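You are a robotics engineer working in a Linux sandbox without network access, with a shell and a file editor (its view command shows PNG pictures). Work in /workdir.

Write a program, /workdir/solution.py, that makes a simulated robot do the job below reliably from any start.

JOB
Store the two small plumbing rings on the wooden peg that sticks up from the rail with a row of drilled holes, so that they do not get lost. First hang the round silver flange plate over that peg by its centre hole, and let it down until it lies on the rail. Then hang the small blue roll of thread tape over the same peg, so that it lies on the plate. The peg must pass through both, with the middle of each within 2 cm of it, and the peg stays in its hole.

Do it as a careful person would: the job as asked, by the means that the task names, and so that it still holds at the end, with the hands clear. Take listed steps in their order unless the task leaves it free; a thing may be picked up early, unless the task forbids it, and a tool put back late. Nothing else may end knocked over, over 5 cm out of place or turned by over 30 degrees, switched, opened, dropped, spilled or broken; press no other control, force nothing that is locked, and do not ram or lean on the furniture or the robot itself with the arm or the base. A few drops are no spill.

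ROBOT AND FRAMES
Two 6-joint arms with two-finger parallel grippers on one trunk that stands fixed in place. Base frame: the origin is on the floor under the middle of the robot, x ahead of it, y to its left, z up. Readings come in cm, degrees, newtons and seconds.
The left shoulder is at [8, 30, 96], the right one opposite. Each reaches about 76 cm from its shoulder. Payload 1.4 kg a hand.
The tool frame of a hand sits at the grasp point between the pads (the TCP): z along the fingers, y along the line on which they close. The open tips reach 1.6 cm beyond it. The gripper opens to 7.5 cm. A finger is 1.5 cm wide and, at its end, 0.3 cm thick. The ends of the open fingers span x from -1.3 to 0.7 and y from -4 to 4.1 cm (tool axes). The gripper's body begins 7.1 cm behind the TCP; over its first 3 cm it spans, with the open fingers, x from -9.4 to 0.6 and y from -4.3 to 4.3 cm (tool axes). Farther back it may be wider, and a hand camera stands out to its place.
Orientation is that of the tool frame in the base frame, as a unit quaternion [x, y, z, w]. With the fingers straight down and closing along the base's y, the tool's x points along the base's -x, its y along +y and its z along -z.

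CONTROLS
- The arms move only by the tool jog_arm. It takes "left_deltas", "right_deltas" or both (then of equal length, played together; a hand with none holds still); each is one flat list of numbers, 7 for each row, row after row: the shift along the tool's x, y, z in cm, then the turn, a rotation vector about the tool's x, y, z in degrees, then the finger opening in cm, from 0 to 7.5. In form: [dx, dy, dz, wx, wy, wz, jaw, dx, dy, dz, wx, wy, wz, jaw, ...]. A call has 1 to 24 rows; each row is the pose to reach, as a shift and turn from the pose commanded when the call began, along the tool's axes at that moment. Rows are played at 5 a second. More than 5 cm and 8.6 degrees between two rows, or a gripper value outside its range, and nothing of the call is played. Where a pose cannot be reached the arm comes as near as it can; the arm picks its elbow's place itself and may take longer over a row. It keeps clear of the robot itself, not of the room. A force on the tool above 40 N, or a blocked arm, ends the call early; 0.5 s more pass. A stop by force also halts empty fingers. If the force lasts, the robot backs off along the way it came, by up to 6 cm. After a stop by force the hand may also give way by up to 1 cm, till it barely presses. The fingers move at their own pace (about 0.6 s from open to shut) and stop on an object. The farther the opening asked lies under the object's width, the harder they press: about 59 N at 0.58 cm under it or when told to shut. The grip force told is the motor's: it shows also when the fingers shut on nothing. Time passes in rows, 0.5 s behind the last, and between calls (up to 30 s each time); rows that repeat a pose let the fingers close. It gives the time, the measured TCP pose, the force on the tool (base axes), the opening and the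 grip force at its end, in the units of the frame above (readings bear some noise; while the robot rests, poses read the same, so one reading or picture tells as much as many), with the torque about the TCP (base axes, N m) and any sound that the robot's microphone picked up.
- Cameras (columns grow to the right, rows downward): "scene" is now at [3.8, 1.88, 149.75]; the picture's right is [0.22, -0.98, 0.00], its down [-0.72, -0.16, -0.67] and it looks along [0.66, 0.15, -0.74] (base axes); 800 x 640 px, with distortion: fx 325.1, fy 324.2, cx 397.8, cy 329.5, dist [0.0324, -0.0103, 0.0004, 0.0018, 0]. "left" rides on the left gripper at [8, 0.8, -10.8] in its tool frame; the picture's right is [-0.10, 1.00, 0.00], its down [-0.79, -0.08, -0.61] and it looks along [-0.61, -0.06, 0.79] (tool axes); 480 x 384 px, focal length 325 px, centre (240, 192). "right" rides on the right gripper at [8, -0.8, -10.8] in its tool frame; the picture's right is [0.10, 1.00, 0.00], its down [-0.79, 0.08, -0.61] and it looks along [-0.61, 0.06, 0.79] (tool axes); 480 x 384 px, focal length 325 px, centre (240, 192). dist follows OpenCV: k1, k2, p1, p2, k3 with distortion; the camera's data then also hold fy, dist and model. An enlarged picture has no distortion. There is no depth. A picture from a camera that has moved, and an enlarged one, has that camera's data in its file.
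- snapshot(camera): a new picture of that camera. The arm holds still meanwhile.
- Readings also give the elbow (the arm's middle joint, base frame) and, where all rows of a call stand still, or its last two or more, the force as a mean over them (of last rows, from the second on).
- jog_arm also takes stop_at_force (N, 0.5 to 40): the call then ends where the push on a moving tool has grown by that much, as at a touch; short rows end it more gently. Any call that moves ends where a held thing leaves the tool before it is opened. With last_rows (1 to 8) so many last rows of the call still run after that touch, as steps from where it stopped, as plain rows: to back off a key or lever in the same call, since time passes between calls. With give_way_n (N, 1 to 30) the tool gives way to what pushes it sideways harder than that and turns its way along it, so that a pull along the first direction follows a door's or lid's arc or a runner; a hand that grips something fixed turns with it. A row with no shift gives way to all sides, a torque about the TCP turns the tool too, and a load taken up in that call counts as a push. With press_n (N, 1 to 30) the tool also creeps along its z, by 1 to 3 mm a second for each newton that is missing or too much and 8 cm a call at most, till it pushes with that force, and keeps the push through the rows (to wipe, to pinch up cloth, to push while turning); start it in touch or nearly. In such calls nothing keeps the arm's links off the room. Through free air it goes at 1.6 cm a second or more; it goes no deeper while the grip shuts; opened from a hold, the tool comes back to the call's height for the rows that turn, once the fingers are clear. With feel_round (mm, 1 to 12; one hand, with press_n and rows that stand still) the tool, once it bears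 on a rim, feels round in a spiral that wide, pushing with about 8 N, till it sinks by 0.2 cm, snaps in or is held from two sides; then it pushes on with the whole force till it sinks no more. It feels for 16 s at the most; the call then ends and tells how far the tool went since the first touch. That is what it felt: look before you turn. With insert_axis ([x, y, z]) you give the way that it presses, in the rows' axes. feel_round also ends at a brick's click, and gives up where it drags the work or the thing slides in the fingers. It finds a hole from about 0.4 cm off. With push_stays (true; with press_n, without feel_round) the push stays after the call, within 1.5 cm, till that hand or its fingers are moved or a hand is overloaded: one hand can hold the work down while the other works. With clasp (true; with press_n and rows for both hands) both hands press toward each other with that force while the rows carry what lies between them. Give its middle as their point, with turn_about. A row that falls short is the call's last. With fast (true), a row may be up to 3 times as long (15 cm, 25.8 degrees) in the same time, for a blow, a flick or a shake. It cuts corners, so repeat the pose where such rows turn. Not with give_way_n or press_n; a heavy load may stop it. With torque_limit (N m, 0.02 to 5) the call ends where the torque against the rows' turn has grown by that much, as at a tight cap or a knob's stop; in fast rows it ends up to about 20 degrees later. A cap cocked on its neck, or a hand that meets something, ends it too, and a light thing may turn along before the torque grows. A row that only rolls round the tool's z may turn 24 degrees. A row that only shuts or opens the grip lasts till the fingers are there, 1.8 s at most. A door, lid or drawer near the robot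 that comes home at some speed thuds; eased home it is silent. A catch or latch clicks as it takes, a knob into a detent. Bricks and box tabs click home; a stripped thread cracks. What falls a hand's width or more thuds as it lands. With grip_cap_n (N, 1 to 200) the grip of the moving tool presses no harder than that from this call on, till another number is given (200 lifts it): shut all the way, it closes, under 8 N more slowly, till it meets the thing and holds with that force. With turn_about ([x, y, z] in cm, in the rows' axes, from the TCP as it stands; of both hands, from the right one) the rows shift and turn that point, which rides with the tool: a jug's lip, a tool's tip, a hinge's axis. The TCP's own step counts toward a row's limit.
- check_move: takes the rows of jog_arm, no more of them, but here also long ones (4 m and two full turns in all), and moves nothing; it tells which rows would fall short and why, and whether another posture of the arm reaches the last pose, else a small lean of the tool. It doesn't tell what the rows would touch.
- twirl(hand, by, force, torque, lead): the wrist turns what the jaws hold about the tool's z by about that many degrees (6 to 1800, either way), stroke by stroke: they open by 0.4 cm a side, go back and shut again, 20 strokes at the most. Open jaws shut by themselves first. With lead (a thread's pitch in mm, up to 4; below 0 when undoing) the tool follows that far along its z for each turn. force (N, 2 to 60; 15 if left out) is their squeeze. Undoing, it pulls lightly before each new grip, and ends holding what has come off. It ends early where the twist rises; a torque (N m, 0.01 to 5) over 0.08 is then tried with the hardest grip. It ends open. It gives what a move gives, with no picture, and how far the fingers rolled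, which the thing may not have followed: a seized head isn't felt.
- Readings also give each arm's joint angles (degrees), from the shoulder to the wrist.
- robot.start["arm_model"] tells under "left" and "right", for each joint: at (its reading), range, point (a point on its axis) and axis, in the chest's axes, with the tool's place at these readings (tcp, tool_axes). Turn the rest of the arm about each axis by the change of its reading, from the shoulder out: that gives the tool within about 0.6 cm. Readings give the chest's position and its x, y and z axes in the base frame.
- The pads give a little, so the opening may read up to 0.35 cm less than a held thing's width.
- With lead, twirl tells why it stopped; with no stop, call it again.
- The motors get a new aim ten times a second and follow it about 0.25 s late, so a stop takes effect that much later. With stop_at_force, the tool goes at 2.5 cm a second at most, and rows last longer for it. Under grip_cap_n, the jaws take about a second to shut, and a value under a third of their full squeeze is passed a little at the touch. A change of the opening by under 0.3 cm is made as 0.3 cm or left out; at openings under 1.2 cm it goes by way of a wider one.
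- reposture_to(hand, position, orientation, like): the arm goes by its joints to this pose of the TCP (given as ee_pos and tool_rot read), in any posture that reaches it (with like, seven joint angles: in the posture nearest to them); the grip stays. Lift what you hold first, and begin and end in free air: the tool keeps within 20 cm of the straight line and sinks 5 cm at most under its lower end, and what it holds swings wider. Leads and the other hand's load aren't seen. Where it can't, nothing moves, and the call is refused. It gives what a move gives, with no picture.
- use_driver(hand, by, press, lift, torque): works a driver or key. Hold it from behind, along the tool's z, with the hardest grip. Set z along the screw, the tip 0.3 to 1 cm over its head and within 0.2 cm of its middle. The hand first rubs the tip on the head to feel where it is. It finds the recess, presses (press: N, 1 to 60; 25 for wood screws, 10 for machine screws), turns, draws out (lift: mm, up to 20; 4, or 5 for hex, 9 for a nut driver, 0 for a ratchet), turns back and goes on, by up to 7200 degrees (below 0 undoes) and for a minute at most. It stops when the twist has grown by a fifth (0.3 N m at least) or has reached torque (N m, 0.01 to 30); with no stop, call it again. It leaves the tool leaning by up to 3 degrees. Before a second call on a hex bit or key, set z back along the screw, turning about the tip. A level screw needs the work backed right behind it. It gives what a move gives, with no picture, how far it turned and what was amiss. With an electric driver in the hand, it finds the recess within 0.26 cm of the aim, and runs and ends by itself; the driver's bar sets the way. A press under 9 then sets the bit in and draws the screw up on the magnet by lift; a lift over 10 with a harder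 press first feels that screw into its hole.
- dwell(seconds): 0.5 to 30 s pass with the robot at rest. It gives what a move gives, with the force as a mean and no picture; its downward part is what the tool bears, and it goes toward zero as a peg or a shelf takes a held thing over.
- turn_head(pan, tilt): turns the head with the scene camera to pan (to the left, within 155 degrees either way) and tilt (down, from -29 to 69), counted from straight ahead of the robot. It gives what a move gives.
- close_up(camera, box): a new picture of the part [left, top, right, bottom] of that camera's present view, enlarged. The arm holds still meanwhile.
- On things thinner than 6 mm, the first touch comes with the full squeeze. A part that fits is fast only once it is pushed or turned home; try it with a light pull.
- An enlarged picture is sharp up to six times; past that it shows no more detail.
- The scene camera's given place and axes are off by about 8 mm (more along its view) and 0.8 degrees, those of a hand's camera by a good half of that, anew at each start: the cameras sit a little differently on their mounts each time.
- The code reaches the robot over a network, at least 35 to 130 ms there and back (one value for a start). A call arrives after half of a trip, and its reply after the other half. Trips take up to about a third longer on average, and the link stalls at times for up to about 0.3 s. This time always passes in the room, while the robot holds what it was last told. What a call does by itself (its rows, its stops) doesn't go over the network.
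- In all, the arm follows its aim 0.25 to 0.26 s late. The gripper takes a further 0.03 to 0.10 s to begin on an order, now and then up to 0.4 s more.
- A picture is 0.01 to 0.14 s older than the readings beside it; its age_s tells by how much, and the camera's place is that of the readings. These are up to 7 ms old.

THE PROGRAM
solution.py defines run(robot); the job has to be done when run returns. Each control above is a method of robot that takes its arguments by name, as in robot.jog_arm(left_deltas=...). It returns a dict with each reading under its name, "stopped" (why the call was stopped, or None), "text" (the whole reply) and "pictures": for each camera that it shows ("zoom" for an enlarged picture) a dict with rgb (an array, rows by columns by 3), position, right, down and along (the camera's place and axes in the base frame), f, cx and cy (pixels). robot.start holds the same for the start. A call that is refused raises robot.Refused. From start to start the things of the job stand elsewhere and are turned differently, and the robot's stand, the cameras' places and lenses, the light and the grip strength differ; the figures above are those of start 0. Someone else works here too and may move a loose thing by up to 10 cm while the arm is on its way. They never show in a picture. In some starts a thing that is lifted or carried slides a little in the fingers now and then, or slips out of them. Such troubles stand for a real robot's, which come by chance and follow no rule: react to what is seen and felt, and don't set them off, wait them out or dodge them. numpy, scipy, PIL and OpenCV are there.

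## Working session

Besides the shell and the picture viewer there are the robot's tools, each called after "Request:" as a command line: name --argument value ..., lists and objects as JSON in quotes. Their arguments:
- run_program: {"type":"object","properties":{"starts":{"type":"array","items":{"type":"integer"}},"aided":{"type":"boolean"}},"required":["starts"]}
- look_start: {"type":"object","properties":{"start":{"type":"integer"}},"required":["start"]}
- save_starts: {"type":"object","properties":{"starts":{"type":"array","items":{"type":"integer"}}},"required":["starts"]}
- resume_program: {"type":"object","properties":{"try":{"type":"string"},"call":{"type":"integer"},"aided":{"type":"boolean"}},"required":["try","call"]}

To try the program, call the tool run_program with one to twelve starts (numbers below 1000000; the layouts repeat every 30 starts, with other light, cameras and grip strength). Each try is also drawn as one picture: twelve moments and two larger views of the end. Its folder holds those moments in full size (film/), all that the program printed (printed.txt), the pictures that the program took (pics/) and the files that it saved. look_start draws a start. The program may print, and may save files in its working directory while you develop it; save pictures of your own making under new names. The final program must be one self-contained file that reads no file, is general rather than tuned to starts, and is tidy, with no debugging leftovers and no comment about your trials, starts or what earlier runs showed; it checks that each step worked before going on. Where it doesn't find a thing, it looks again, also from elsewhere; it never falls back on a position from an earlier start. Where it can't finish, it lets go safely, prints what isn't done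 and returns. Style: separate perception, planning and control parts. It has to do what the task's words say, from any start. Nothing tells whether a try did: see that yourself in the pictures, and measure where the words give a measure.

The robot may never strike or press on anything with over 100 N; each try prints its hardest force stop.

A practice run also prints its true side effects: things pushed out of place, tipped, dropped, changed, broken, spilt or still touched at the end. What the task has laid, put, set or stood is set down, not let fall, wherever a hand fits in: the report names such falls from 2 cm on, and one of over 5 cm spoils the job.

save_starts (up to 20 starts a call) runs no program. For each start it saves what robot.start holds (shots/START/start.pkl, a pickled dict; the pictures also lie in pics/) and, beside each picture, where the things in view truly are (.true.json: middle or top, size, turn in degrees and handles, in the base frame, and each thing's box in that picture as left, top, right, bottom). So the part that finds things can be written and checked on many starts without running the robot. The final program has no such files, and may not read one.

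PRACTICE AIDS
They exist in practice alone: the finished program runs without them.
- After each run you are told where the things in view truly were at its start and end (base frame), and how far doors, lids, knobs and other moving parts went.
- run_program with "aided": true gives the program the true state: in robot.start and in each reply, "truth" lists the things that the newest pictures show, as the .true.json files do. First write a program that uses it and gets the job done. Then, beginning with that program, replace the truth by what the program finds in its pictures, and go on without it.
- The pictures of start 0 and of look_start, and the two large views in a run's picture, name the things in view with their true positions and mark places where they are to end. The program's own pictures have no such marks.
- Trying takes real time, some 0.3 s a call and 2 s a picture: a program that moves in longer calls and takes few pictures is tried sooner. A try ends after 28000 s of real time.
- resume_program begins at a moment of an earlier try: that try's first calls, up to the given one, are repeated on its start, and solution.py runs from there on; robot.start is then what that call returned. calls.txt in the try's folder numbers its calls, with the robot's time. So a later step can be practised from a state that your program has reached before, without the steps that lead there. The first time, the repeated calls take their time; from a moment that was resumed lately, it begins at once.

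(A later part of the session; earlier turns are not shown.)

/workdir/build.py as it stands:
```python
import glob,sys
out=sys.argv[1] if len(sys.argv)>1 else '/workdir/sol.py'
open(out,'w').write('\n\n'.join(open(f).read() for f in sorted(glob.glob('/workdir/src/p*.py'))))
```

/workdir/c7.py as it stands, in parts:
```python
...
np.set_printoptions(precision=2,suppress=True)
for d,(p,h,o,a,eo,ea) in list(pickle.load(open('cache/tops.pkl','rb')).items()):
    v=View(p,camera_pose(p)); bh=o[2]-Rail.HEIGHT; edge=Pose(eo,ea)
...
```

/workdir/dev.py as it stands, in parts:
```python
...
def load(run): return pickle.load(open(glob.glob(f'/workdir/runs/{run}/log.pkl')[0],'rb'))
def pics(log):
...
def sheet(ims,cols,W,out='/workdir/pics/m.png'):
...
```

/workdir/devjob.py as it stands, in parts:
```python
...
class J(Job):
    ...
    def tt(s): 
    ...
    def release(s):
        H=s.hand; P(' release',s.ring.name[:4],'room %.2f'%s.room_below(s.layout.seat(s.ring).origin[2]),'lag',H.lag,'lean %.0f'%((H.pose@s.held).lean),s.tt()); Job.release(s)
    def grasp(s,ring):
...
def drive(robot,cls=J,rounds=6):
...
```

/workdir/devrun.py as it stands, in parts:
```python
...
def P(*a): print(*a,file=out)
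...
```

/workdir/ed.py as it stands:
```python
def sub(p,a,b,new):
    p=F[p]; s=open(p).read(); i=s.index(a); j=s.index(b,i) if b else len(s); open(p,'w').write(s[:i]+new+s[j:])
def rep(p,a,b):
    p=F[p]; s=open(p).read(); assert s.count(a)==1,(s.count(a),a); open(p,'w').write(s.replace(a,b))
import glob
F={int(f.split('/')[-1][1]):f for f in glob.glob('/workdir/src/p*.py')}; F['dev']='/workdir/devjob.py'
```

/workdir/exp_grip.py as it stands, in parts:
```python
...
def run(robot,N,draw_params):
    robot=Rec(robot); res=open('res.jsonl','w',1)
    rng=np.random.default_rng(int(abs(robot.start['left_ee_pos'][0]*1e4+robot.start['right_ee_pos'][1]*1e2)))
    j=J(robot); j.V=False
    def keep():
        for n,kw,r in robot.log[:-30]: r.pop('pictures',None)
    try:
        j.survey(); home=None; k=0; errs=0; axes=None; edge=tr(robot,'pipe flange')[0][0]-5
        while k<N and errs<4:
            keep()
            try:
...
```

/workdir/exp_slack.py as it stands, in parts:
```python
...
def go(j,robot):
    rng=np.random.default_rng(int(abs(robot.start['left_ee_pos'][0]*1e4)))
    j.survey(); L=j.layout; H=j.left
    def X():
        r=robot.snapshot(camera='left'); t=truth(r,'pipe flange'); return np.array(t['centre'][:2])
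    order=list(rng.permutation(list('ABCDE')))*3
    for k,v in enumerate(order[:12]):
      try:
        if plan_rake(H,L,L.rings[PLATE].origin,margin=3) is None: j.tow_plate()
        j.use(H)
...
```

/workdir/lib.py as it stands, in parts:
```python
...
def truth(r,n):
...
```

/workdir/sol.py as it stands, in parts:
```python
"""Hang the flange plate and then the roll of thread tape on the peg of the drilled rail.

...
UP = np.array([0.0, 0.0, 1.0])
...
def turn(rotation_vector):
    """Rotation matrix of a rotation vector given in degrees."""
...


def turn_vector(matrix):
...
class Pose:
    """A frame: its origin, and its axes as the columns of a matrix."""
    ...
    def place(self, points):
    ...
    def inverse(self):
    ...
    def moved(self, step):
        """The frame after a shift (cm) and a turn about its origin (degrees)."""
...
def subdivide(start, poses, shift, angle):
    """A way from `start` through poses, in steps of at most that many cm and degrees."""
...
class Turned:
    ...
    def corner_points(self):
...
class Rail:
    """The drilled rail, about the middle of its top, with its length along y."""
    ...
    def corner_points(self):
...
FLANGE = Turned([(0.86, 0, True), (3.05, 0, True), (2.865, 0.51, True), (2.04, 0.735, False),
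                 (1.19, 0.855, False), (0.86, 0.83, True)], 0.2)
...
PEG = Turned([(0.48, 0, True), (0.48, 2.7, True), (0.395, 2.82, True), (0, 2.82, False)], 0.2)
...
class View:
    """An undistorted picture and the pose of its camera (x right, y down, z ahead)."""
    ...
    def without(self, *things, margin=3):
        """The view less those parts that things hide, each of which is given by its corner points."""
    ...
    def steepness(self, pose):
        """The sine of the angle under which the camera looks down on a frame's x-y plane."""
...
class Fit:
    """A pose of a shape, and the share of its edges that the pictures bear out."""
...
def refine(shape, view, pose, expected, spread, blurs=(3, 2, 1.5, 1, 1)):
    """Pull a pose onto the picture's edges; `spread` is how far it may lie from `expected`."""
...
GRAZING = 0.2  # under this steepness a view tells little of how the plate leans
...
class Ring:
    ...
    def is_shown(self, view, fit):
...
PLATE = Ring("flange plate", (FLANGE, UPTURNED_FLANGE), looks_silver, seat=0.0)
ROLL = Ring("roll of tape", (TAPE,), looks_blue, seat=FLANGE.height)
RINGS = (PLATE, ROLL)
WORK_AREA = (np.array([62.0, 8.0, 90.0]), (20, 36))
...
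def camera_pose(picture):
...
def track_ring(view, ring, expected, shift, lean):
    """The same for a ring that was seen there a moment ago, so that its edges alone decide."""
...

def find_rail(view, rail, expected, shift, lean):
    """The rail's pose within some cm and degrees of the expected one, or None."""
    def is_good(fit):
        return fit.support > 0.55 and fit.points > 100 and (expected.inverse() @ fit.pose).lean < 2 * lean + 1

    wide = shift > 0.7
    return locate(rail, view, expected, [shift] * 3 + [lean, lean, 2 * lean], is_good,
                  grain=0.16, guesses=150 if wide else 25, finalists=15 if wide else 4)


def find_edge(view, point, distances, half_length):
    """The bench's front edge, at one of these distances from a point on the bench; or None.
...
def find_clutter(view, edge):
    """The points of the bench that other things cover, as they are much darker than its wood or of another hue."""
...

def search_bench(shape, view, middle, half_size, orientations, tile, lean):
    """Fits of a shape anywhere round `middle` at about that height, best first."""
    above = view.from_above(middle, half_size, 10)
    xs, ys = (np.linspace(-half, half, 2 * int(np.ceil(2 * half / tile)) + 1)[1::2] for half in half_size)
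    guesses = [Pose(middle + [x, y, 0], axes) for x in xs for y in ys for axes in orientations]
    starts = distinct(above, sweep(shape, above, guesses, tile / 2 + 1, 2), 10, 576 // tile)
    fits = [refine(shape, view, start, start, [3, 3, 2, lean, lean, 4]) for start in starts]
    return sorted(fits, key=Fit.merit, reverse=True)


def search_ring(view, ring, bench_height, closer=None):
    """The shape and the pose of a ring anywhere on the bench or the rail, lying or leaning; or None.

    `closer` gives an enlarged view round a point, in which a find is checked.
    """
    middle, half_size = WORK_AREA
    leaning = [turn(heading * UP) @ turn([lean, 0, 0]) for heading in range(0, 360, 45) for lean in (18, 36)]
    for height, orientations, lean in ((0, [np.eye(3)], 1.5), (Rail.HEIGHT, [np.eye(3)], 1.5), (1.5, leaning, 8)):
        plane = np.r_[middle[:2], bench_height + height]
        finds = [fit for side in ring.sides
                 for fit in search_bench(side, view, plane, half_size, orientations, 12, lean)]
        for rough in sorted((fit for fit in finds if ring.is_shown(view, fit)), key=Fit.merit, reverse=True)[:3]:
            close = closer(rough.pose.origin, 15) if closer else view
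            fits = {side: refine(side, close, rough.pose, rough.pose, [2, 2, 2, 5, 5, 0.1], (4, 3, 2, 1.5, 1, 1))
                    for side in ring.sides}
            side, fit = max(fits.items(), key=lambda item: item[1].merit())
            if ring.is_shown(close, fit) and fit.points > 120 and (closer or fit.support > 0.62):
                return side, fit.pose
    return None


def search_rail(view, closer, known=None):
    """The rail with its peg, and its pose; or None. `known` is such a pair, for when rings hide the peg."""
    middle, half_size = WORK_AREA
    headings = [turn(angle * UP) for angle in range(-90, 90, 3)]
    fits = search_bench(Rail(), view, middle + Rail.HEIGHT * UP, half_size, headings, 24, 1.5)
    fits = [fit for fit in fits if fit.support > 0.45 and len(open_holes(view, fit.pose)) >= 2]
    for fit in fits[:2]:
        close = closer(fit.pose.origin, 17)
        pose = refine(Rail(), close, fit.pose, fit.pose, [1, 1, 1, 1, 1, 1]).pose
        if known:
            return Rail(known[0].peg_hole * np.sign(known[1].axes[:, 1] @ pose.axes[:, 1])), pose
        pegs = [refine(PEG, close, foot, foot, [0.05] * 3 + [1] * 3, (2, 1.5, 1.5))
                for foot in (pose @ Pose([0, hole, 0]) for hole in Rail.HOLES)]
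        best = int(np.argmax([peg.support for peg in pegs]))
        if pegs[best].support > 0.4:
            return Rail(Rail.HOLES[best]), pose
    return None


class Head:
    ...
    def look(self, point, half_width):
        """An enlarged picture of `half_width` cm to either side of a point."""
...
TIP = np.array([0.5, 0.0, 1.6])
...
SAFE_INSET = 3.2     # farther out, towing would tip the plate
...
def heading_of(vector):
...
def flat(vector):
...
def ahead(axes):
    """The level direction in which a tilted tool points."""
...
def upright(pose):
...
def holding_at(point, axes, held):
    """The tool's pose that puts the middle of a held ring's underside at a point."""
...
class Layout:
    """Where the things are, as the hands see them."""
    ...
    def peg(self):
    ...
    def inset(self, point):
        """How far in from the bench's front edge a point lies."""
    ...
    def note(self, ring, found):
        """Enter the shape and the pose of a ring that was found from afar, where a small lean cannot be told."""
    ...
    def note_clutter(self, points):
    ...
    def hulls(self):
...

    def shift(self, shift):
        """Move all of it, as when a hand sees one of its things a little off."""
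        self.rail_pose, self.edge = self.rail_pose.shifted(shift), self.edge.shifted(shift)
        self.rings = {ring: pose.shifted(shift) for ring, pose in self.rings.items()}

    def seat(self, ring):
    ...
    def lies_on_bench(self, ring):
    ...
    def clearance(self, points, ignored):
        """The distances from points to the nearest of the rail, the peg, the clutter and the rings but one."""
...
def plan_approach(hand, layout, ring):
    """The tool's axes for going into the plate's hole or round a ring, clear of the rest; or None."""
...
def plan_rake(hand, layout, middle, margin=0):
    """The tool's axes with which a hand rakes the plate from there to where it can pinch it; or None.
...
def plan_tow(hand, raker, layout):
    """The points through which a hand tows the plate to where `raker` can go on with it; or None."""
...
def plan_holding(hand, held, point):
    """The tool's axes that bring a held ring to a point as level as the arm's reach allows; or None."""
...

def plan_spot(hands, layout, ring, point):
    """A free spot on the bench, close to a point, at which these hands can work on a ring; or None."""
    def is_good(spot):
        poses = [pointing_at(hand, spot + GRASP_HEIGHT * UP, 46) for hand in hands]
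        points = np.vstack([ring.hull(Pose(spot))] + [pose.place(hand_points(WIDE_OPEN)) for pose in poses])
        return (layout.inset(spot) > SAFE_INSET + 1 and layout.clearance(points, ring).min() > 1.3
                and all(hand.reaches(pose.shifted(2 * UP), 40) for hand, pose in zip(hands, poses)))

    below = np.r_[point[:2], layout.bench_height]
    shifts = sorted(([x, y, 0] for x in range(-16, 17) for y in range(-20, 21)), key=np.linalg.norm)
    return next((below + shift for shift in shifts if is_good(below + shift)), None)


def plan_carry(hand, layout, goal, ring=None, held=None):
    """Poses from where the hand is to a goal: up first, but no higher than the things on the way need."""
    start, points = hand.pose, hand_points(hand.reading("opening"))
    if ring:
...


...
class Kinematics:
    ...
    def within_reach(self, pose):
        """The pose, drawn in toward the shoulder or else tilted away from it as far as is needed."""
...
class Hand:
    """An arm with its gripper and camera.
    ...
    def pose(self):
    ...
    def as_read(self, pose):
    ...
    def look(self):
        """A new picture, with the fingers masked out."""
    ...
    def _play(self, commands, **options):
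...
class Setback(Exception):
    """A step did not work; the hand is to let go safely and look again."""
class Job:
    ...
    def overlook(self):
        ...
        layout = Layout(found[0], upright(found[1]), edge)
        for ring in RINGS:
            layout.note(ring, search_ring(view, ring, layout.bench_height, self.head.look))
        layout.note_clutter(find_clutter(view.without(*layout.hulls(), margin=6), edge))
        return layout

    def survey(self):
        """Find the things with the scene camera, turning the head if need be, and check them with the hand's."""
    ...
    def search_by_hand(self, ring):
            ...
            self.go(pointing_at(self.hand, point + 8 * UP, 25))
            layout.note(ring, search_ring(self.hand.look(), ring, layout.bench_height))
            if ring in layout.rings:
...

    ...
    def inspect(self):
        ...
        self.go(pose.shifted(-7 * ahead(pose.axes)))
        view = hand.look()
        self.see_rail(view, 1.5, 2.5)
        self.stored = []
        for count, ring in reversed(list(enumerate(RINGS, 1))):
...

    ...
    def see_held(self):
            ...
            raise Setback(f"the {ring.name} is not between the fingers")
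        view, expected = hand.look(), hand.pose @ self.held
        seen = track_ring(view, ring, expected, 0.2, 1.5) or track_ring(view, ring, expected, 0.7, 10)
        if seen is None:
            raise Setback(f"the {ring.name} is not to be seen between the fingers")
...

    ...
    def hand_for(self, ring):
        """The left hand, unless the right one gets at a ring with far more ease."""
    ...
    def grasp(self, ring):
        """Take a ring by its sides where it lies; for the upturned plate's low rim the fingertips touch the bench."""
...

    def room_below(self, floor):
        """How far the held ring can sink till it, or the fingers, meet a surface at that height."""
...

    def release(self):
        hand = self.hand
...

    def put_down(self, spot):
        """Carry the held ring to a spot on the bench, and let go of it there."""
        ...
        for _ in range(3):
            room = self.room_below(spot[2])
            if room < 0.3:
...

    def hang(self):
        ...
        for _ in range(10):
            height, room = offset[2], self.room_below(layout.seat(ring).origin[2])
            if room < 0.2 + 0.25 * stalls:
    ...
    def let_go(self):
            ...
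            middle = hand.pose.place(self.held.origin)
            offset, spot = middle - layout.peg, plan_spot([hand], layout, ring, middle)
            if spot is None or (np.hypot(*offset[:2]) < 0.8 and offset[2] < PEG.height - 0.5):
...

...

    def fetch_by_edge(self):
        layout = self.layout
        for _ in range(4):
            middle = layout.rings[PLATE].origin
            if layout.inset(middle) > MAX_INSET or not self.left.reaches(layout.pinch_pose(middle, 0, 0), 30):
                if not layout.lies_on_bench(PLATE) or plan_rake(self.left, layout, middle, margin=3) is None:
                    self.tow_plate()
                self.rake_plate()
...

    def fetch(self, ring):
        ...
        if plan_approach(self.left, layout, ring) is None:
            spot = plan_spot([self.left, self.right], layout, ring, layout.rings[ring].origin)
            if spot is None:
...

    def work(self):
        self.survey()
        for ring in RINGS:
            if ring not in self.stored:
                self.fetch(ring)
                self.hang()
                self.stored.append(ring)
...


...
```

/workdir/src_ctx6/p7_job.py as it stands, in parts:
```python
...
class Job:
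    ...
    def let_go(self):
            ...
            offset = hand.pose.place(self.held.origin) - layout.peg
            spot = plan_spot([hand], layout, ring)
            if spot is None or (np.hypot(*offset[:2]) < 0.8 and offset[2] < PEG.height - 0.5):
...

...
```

View /workdir/pics/m.png

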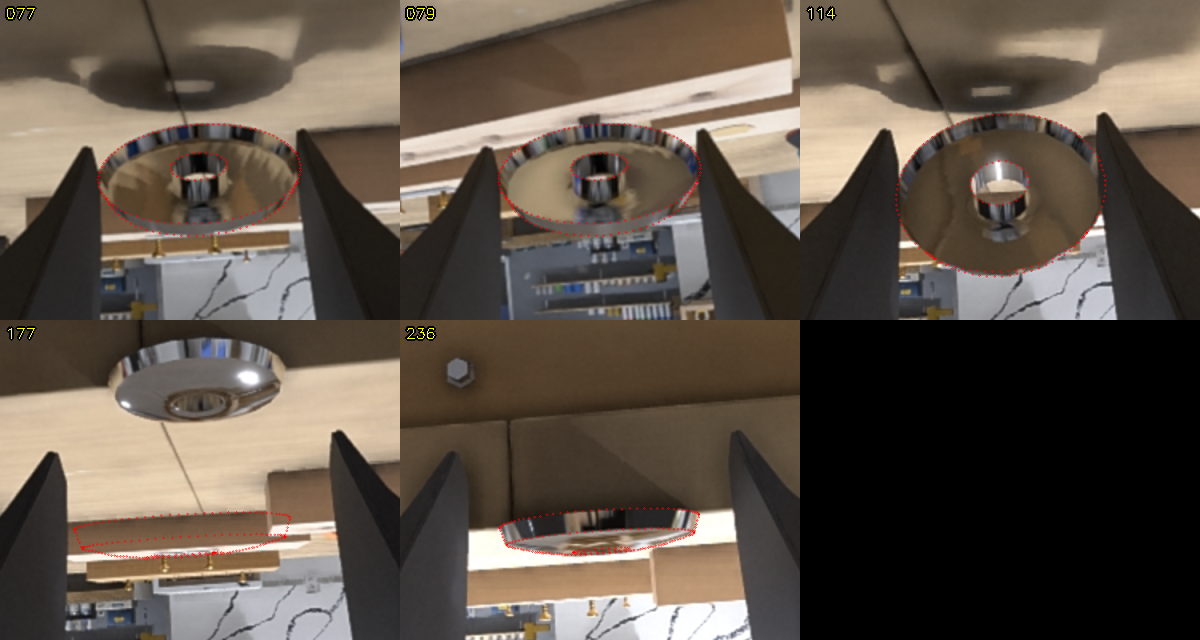

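```bash
cd /workdir && cat > e6.py <<'EOF'
from ed import *
rep(4,'''def find_rail(''','''def find_held(view, ring, expected, hinge):
    """The same for a ring in the fingers, where it may have slid, or swung down about the line between them."""
    seen = track_ring(view, ring, expected, 0.2, 1.5)
    if seen and np.linalg.norm(seen.origin - expected.origin) < 0.4:
        return seen
    poses = [track_ring(view, ring, expected.moved(np.r_[0, 0, 0, swing * hinge]), 0.6, 5) for swing in range(0, 70, 12)]
    fits = [refine(ring.shape, view, pose, pose, [0.1] * 6, blurs=[1]) for pose in poses if pose]
    return max(fits, key=Fit.merit).pose if fits else None


def find_rail(''')
rep(4,'for heading in range(0, 360, 45) for lean in (18, 36)]','for heading in range(0, 360, 30) for lean in (15, 26, 38, 52)]')
rep(7,'''        view, expected = hand.look(), hand.pose @ self.held
        seen = track_ring(view, ring, expected, 0.2, 1.5) or track_ring(view, ring, expected, 0.7, 10)
''','''        view = hand.look()
        seen = find_held(view, ring, hand.pose @ self.held, hand.pose.axes[:, 1])
''')
sub(7,'''        for ring in RINGS:
            layout.note(ring, search_ring(view''','''        return layout

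    def survey''','''        for ring, sight in ((ROLL, view), (PLATE, view), (PLATE, None)):
            pass
''')
rep(7,'''        for ring, sight in ((ROLL, view), (PLATE, view), (PLATE, None)):
            pass
''','''        for ring in reversed(RINGS):
            found = search_ring(view.without(*layout.hulls()), ring, layout.bench_height, self.head.look)
            layout.note(ring, found or search_ring(view, ring, layout.bench_height, self.head.look))
        layout.note_clutter(find_clutter(view.without(*layout.hulls(), margin=6), edge))
''')
EOF
python e6.py && python build.py && cat > c4.py <<'EOF'
from dev import *
from sol import *
import time
np.set_printoptions(precision=2,suppress=True)
log=load('048_start106')
V={i:View(p,camera_pose(p)) for i,tag,cam,c,p,r in pics(log) if i in(67,68,69,72,73,74,77,78,79)}
for a,b,c in((67,68,69),(72,73,74),(77,78,79)):
    v=V[a]; rail,rp=search_rail(v,lambda *x:V[b]); L=Layout(rail,upright(rp),None)
    for ring in reversed(RINGS):
        t=time.time(); f=search_ring(v.without(*L.hulls()),ring,L.bench_height,lambda *x:V[c]); L.note(ring,f)
        print(ring.name,f and (f[0] is FLANGE,f[1].origin,f[1].lean),time.time()-t)
EOF
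python c4.py
```

```text
roll of tape (False, array([55.67,  6.69, 89.94]), np.float64(1.1678488509570677)) 0.8456249237060547
flange plate None 11.709762573242188
roll of tape (False, array([55.64,  6.73, 89.91]), np.float64(1.1615797836919655)) 0.8513572216033936
flange plate None 9.041386127471924
roll of tape None 6.3757383823394775
flange plate None 12.053855180740356
```

```bash
cd /workdir && cat > c4.py <<'EOF'
from dev import *
from sol import *
import time
np.set_printoptions(precision=2,suppress=True)
log=load('048_start106')
V={i:View(p,camera_pose(p)) for i,tag,cam,c,p,r in pics(log) if i in(67,68,69,72,73,74,77,78,79)}
middle,half=WORK_AREA
leaning = [turn(heading * UP) @ turn([lean, 0, 0]) for heading in range(0, 360, 30) for lean in (15,26,38,52)]
T=np.array([58.8,7.3,90.3])
for a,b,c in((67,68,69),(72,73,74),(77,78,79)):
    v=V[a]; rail,rp=search_rail(v,lambda *x:V[b]); L=Layout(rail,upright(rp),None)
    f=search_ring(v,ROLL,L.bench_height,lambda *x:v); L.note(ROLL,f)
    w=copy.copy(v); blue=(v.rgb[...,2]>1.3*v.rgb[...,0].astype(float)+2); w.free=1-cv2.dilate(blue.astype(np.uint8),np.ones((5,5)))
    for nm,u,mid,hs in(('blue',w,middle,half),('hull',v.without(L.hulls()[1],margin=1),middle,half),('local',v,L.rings[ROLL].origin,(6,6)),('localblue',w,L.rings[ROLL].origin,(6,6))):
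        if nm.startswith('local'): u=V[c] if nm=='local' and c<79 else u
        t=time.time(); fs=search_bench(FLANGE,u,np.r_[mid[:2],L.bench_height+1.5],hs if hs!=(6,6) else (9,9),leaning,12,8)
        ok=[f for f in fs if PLATE.is_shown(u,f)]
        print(a,nm,'%.1fs'%(time.time()-t),len(ok),[(f.pose.origin.round(1),round(f.pose.lean),round(float(f.support),2),f.points) for f in ok[:3]])
EOF
python c4.py | sed 's/array//g'
```

```text
67 blue 6.0s 0 []
67 hull 4.8s 0 []
67 local 1.2s 0 []
67 localblue 1.1s 3 [(([58.8,  7.3, 91. ]), 24, 0.67, 156), (([58.1,  7.1, 91.5]), 18, 0.59, 150), (([57.7,  7. , 91.5]), 35, 0.51, 115)]
72 blue 4.0s 0 []
72 hull 4.9s 0 []
72 local 1.5s 0 []
72 localblue 1.4s 3 [(([58.8,  7.3, 91. ]), 23, 0.67, 157), (([58. ,  7.1, 91.6]), 19, 0.58, 143), (([57.7,  7.1, 91.4]), 36, 0.5, 132)]
77 blue 4.8s 3 [(([64.4, 31.4, 92.7]), 51, 0.53, 180), (([65.5, 31.9, 91.8]), 48, 0.52, 181), (([65.3, 31.9, 92. ]), 46, 0.51, 181)]
77 hull 4.0s 3 [(([64.4, 31.4, 92.7]), 51, 0.53, 180), (([65.5, 31.9, 91.8]), 48, 0.52, 181), (([65.3, 31.9, 92. ]), 46, 0.51, 181)]
77 local 0.9s 0 []
77 localblue 1.2s 0 []
```

```bash
cd /workdir && python - <<'EOF'
s=open('c4.py').read()
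s=s.replace("    for nm,u,mid,hs in(","    lean2=[x for x in leaning if v.steepness(Pose(middle,x))>0.3]\n    for nm,u,mid,hs in(('plain',v,middle,half),").replace("else (9,9),leaning,","else (9,9),lean2,")
open('c4.py','w').write(s)
EOF
python c4.py | sed 's/array//g'; python - <<'EOF'
from dev import *
log=load('048_start106'); sheet([(i,p['rgb']) for i,tag,cam,c,p,r in pics(log) if i in(72,77)],2,500)
EOF
```

```text
67 plain 4.1s 0 []
67 blue 4.7s 0 []
67 hull 3.6s 0 []
67 local 0.7s 0 []
67 localblue 0.7s 3 [(([58.8,  7.3, 91. ]), 24, 0.67, 156), (([58.1,  7.1, 91.5]), 18, 0.59, 150), (([58. ,  7.1, 91.7]), 19, 0.59, 146)]
72 plain 4.0s 0 []
72 blue 4.0s 0 []
72 hull 3.9s 0 []
72 local 1.0s 0 []
72 localblue 1.1s 2 [(([58.8,  7.3, 91. ]), 23, 0.67, 157), (([58. ,  7.1, 91.6]), 19, 0.58, 143)]
77 plain 4.4s 4 [(([64.4, 31.4, 92.7]), 51, 0.53, 180), (([65.5, 31.9, 91.8]), 48, 0.52, 181), (([65.3, 31.9, 92. ]), 46, 0.51, 181)]
77 blue 4.3s 3 [(([64.4, 31.4, 92.7]), 51, 0.53, 180), (([65.5, 31.9, 91.8]), 48, 0.52, 181), (([65.3, 31.9, 92. ]), 46, 0.51, 181)]
77 hull 4.4s 4 [(([64.4, 31.4, 92.7]), 51, 0.53, 180), (([65.5, 31.9, 91.8]), 48, 0.52, 181), (([65.3, 31.9, 92. ]), 46, 0.51, 181)]
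77 local 1.1s 0 []
77 localblue 1.2s 0 []
```

View /workdir/pics/m.png

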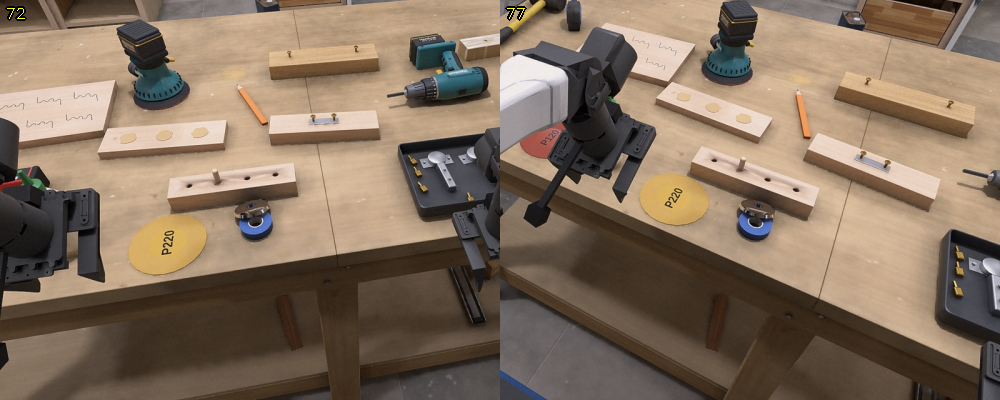

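```bash
cd /workdir && cat > e6.py <<'EOF'
from ed import *
sub(4,'''def search_ring(''','''        for rough in sorted(''','''def without_blue(view):
    """The view less the roll, whose strong outline would draw a search for the plate."""
    blue = view.rgb[..., 2] > 1.3 * view.rgb[..., 0] + 2
    view = view.without()
    view.free[cv2.dilate(blue.astype(np.uint8), np.ones((5, 5))) > 0] = 0
    return view


def search_ring(view, ring, bench_height, props, closer=None):
    """The shape and the pose of a ring that lies on the bench or the rail, or leans near one of `props`; or None.

    `closer` gives an enlarged view round a point, in which a find is checked.
    """
    view = without_blue(view) if ring is PLATE else view
    middle, half_size = np.r_[WORK_AREA[0][:2], bench_height], WORK_AREA[1]
    leaning = [turn(heading * UP) @ turn([lean, 0, 0]) for heading in range(0, 360, 30) for lean in (15, 26, 38, 52)]
    leaning = [axes for axes in leaning if view.steepness(Pose(props[0], axes)) > GRAZING]
    zones = [(middle + height * UP, half_size, [np.eye(3)], 1.5) for height in (0, Rail.HEIGHT)]
    zones += [(prop + 1.2 * UP, (9, 9), leaning, 8) for prop in props]
    for zone in zones:
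        finds = [fit for side in ring.sides for fit in search_bench(side, view, *zone)]
''')
rep(4,'def search_bench(shape, view, middle, half_size, orientations, tile, lean):','def search_bench(shape, view, middle, half_size, orientations, lean, tile=12):')
rep(4,'half_size, headings, 24, 1.5)','half_size, headings, 1.5, tile=24)')
sub(7,'''        for ring in reversed(RINGS):
            found =''','''        layout.note_clutter''','''        for ring in reversed(RINGS):
            layout.note(ring, search_ring(view, ring, layout.bench_height, layout.props(), self.head.look))
''')
rep(7,'search_ring(self.hand.look(), ring, layout.bench_height))','search_ring(self.hand.look(), ring, layout.bench_height, layout.props()))')
rep(5,'''    def shift(self, shift):''','''    def props(self):
        """The places at which a fallen ring may have come to lean on something."""
        sides = self.rail_pose.place([[0, side * 8, -Rail.HEIGHT] for side in (-1, 1)])
        return [pose.origin for pose in self.rings.values()] + [*sides, self.peg]

    def shift(self, shift):''')
rep(5,'''def plan_spot(hands, layout, ring, point):
    """A free spot on the bench, close to a point, at which these hands can work on a ring; or None."""''','''def plan_spot(hands, layout, ring, lane=()):
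    """A free spot near a ring's last place at which these hands can work on it, off the plate's lane; or None."""''')
rep(5,'''        return (layout.inset(spot) > SAFE_INSET + 1 and layout.clearance(points, ring).min() > 1.3
''','''        return (layout.inset(spot) > SAFE_INSET + 1 and layout.clearance(points, ring).min() > 1.3
                and all(np.linalg.norm(flat(point - spot)) > PLATE.width + 1.5 for point in lane)
''')
rep(5,'below = np.r_[point[:2], layout.bench_height]','below = np.r_[layout.rings[ring].origin[:2], layout.bench_height]')
rep(5,'''def plan_carry(''','''def plan_making_way(hand, raker, layout):
    """A spot for the roll, if the plate rests on it or would push it on its way to the edge; otherwise None."""
    def lane_in(layout):
        way = [layout.rings[PLATE].origin, *(plan_tow(hand, raker, layout) or [])]
        way.append(way[-1] - layout.inset(way[-1]) * layout.inward)
        return np.vstack([np.linspace(start, end, 12) for start, end in zip(way, way[1:])])

    plate, roll = layout.rings[PLATE], layout.rings[ROLL]
    rests = not layout.lies_on_bench(PLATE) and np.linalg.norm(plate.origin - roll.origin) < PLATE.width
    if rests or np.linalg.norm(flat(lane_in(layout) - roll.origin), axis=1).min() < PLATE.width - 1.2:
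        cleared = copy.copy(layout)
        cleared.rings = {PLATE: plate}
        return plan_spot([raker], layout, ROLL, lane_in(cleared))
    return None


def plan_carry(''')
rep(7,'plan_spot([hand], layout, ring, middle)','plan_spot([hand], layout, ring)')
rep(7,'plan_spot([self.left, self.right], layout, ring, layout.rings[ring].origin)','plan_spot([self.left, self.right], layout, ring)')
rep(7,'''    def fetch_by_edge(self):
        layout = self.layout
''','''    def make_way(self):
        """Move the roll aside if it hinders the plate, and look how the plate lies then."""
        layout = self.layout
        if PLATE.shape is not FLANGE or not all(ring in layout.rings for ring in RINGS) or self.can_rake():
            return
        spot = plan_making_way(self.hand_for(PLATE), self.left, layout)
        if spot is not None and plan_approach(self.left, layout, ROLL) is not None:
            self.grasp(ROLL)
            self.put_down(spot)
            self.survey()

    def can_rake(self):
        layout = self.layout
        return layout.lies_on_bench(PLATE) and plan_rake(self.left, layout, layout.rings[PLATE].origin, 3) is not None

    def fetch_by_edge(self):
        layout = self.layout
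''')
rep(7,'''                if not layout.lies_on_bench(PLATE) or plan_rake(self.left, layout, middle, margin=3) is None:
''','''                if not self.can_rake():
''')
rep(7,'''        self.survey()
        for ring in RINGS:
''','''        self.survey()
        if not self.stored:
            self.make_way()
        for ring in RINGS:
''')
sub(7,'''    def room_below(self''','''    def release''','''    def room_below(self, floor, points):
        """How far the hand can sink till its fingertips or one of these points of the held ring are at that height."""
        pose = self.hand.pose
        return min((pose @ self.held).place(points)[:, 2].min(), pose.place(TIP)[2] - 0.05) - floor

''')
rep(7,'room = self.room_below(spot[2])','room = self.room_below(spot[2], np.zeros((1, 3)))')
rep(7,'''            height, room = offset[2], self.room_below(layout.seat(ring).origin[2])''','''            height, room = offset[2], self.room_below(layout.seat(ring).origin[2], ring.shape.corner_points())''')
rep('dev',"s.room_below(s.layout.seat(s.ring).origin[2])","s.room_below(s.layout.seat(s.ring).origin[2],s.ring.shape.corner_points())")
EOF
python e6.py && python build.py && cat > c4.py <<'EOF'
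from dev import *
from sol import *
import time
np.set_printoptions(precision=2,suppress=True)
log=load('048_start106')
V={i:View(p,camera_pose(p)) for i,tag,cam,c,p,r in pics(log) if i in(67,68,69,72,73,74,77,78,79)}
class R: start=log[0][2]
H=Hand(R,'left')
for a,b,c in((67,68,69),(72,73,74)):
    v=V[a]; rail,rp=search_rail(v,lambda *x:V[b]); edge=find_edge(v, rp.origin - Rail.HEIGHT * UP, np.arange(4, 30, 0.1), 25); L=Layout(rail,upright(rp),edge)
    for ring in reversed(RINGS):
        t=time.time(); f=search_ring(v,ring,L.bench_height,L.props(),lambda *x:V[c]); L.note(ring,f)
        print(ring.name,f and (f[0] is FLANGE,f[1].origin,f[1].lean),time.time()-t)
    L.note_clutter(find_clutter(v.without(*L.hulls(),margin=6),edge))
    t=time.time(); print(plan_making_way(H,H,L),time.time()-t); t=time.time(); ax=plan_approach(H,L,ROLL); print(ax is not None and (heading_of(ax[:,2]),np.degrees(np.arccos(-ax[2,2]))),time.time()-t)
EOF
python c4.py
```

```text
roll of tape (False, array([55.67,  6.69, 89.94]), np.float64(1.1678488509570677)) 0.7248668670654297
flange plate (True, array([58.5 ,  7.22, 91.38]), np.float64(23.950023356057585)) 4.679803371429443
[54.67 -1.31 89.73] 0.34165382385253906
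(np.float64(9.875236251873638), np.float64(45.99999999999999)) 0.20941567420959473
roll of tape (False, array([55.64,  6.73, 89.91]), np.float64(1.1615797836919655)) 0.7423253059387207
flange plate (True, array([58.56,  7.28, 91.26]), np.float64(23.895264589271072)) 4.673962593078613
[52.64 -0.27 89.67] 0.30528950691223145
(np.float64(9.902181408134386), np.float64(46.0)) 0.20716500282287598
```

```bash
cd /workdir && cat > c9.py <<'EOF'
import pickle,time
from sol import *
from dev import load
np.set_printoptions(precision=1,suppress=True)
log=load('048_start106')
class R: start=log[0][2]
for d,(p,h,o,a,eo,ea) in list(pickle.load(open('cache/tops.pkl','rb')).items()):
    j=Job(R); v=View(p,camera_pose(p)); L=j.layout=Layout(Rail(h),upright(Pose(o,a)),Pose(eo,ea))
    for r in reversed(RINGS): L.note(r,search_ring(v,r,L.bench_height,L.props(),lambda *x:v))
    s=d[-3:]+f' P{L.rings[PLATE].origin[:2]} R{L.rings[ROLL].origin[:2]}'
    for c in (0,1):
        if c: L.note_clutter(find_clutter(v.without(*L.hulls(),margin=6),L.edge))
        t=time.time(); H=j.hand_for(PLATE); ax=plan_approach(j.left,L,ROLL)
        s+=' | '+('rake' if j.can_rake() else f'{H.name[0]} {[w[:2] for w in plan_tow(H,j.left,L) or []]} mw {plan_making_way(H,j.left,L)}')+f' roll {ax is not None and round(heading_of(ax[:,2]))} {time.time()-t:.1f}s'
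    print(s.replace('array',''))
EOF
python c9.py
cat > exp_drop.py <<'EOF'
from devjob import *
import json
class K(J):
    """Loses the plate once, on purpose, at a share of the way to the peg."""
    def hang(s):
        H,L=s.hand,s.layout
        if s.ring is PLATE and s.shares:
            share=s.shares.pop(0)
            axes=plan_holding(H,s.held,L.peg+(PEG.height+1.5)*UP)
            pre=holding_at(L.peg+(PEG.height+2.3)*UP-7.5*ahead(axes),axes,s.held); end=holding_at(L.peg+(PEG.height+2.3)*UP,axes,s.held)
            way=[*plan_carry(H,L,pre,s.ring,s.held)]
            rows=subdivide(H.command,[H.as_read(p) for p in way],1.5,5); n=len(rows)
            rows+=subdivide(rows[-1],[H.as_read(end)],1,5)
            k=int(share*n) if share<=1 else n+int((share-1)*(len(rows)-n))
            rows=[H.kinematics.within_reach(r) for r in rows]
            flatrows=[]; H._play(rows[:max(k-4,0)]); c=H.command
            for i,r in enumerate(rows[max(k-4,0):k+4]):
                rel_=c.inverse()@r; flatrows+=[*rel_.origin,*turn_vector(rel_.axes),H.jaw if i<3 else 6.5]
            H.reply=s.R.jog_arm(left_deltas=[float(x) for x in flatrows]); H.command=H.read_pose; H.jaw=6.5
            s.R.dwell(seconds=1); s.R.snapshot(camera='scene'); P('DROPPED',share,s.tt())
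            raise Setback('lost on purpose')
        Job.hang(s)
    def make_way(s):
        n=len(s.R.log); Job.make_way(s)
        if len(s.R.log)>n: P('made way')
def run(robot):
    key='%.0f'%truth(robot.start,'thread tape')['yaw'] if 0 else None
    rng=np.random.default_rng(int(abs(robot.start['left_ee_pos'][0]*1e4+robot.start['right_ee_pos'][1]*1e2))+int(open('/workdir/seed.txt').read()))
    K.shares=[round(float(rng.uniform(0.35,1.9)),2)]
    drive(robot,K,rounds=7)
EOF
echo 0 > seed.txt; cat > solution.py <<'EOF'
import sys; sys.path.insert(0,'/workdir')
from exp_drop import *
EOF
```

```text
t90 P[55.   5.2] R[64.5  5.9] | rake roll 13 1.1s | rake roll 13 0.8s
t91 P[61.1  5.1] R[58.1 12.5] | l [([55.9,  5.2])] mw None roll -19 0.9s | l [([55.9,  5.2])] mw None roll -19 0.9s
t92 P[59.5  4.2] R[57.  20.2] | rake roll -11 0.6s | rake roll -11 0.7s
t93 P[61.4 -0.4] R[62.2  9.6] | l [([57. , -0.4])] mw None roll -20 2.1s | l [([57. , -0.4])] mw None roll -20 2.2s
t94 P[56. -1.] R[51.7 10.8] | rake roll -23 0.4s | rake roll -23 0.5s
t95 P[54.1 -0.5] R[55.6 14.4] | rake roll -17 0.3s | rake roll -17 0.3s
t96 P[60.4  5.8] R[60.6 22.1] | rake roll -8 0.9s | rake roll -8 0.8s
t97 P[54. -0.] R[55.8 14.3] | rake roll -17 0.3s | rake roll -17 0.5s
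t98 P[56.4  0. ] R[54.5  8.7] | rake roll -24 0.5s | rake roll -24 0.6s
t99 P[55.6 -5.5] R[51.4  5.4] | l [([51.5, -5.6])] mw None roll -28 0.9s | l [([51.5, -5.6])] mw None roll -28 1.1s
100 P[61.4  5.6] R[62.8 17.5] | rake roll -12 1.0s | rake roll -12 0.9s
101 P[55.7 -0. ] R[58.1 14.5] | rake roll -17 0.3s | rake roll -17 0.2s
102 P[55.3 -0.3] R[57.5 13.1] | rake roll -18 0.4s | rake roll -18 0.4s
103 P[56.3  1.4] R[57.  16.9] | rake roll -14 0.4s | rake roll -14 0.5s
104 P[55.6 -3.9] R[53.1  7.1] | rake roll -26 0.6s | rake roll -26 0.6s
105 P[60.3 -3.4] R[55.9 11.8] | l [([55.4, -2.4])] mw None roll -20 3.4s | l [([55.4, -2.4])] mw None roll -20 3.6s
106 P[54.4 -5.8] R[55.7  6.7] | l [([49.9, -5.8])] mw None roll -25 0.9s | l [([49.9, -5.8])] mw None roll -25 0.9s
107 P[55.4 -4.8] R[57.7  7.6] | rake roll -23 0.7s | rake roll -23 0.6s
108 P[58.7 -5.2] R[57.2  5.5] | l [([54. , -4.1])] mw None roll -26 2.3s | l [([54. , -4.1])] mw None roll -26 2.3s
109 P[54.  -0.5] R[56.7 11. ] | rake roll -21 0.3s | rake roll -21 0.3s
```

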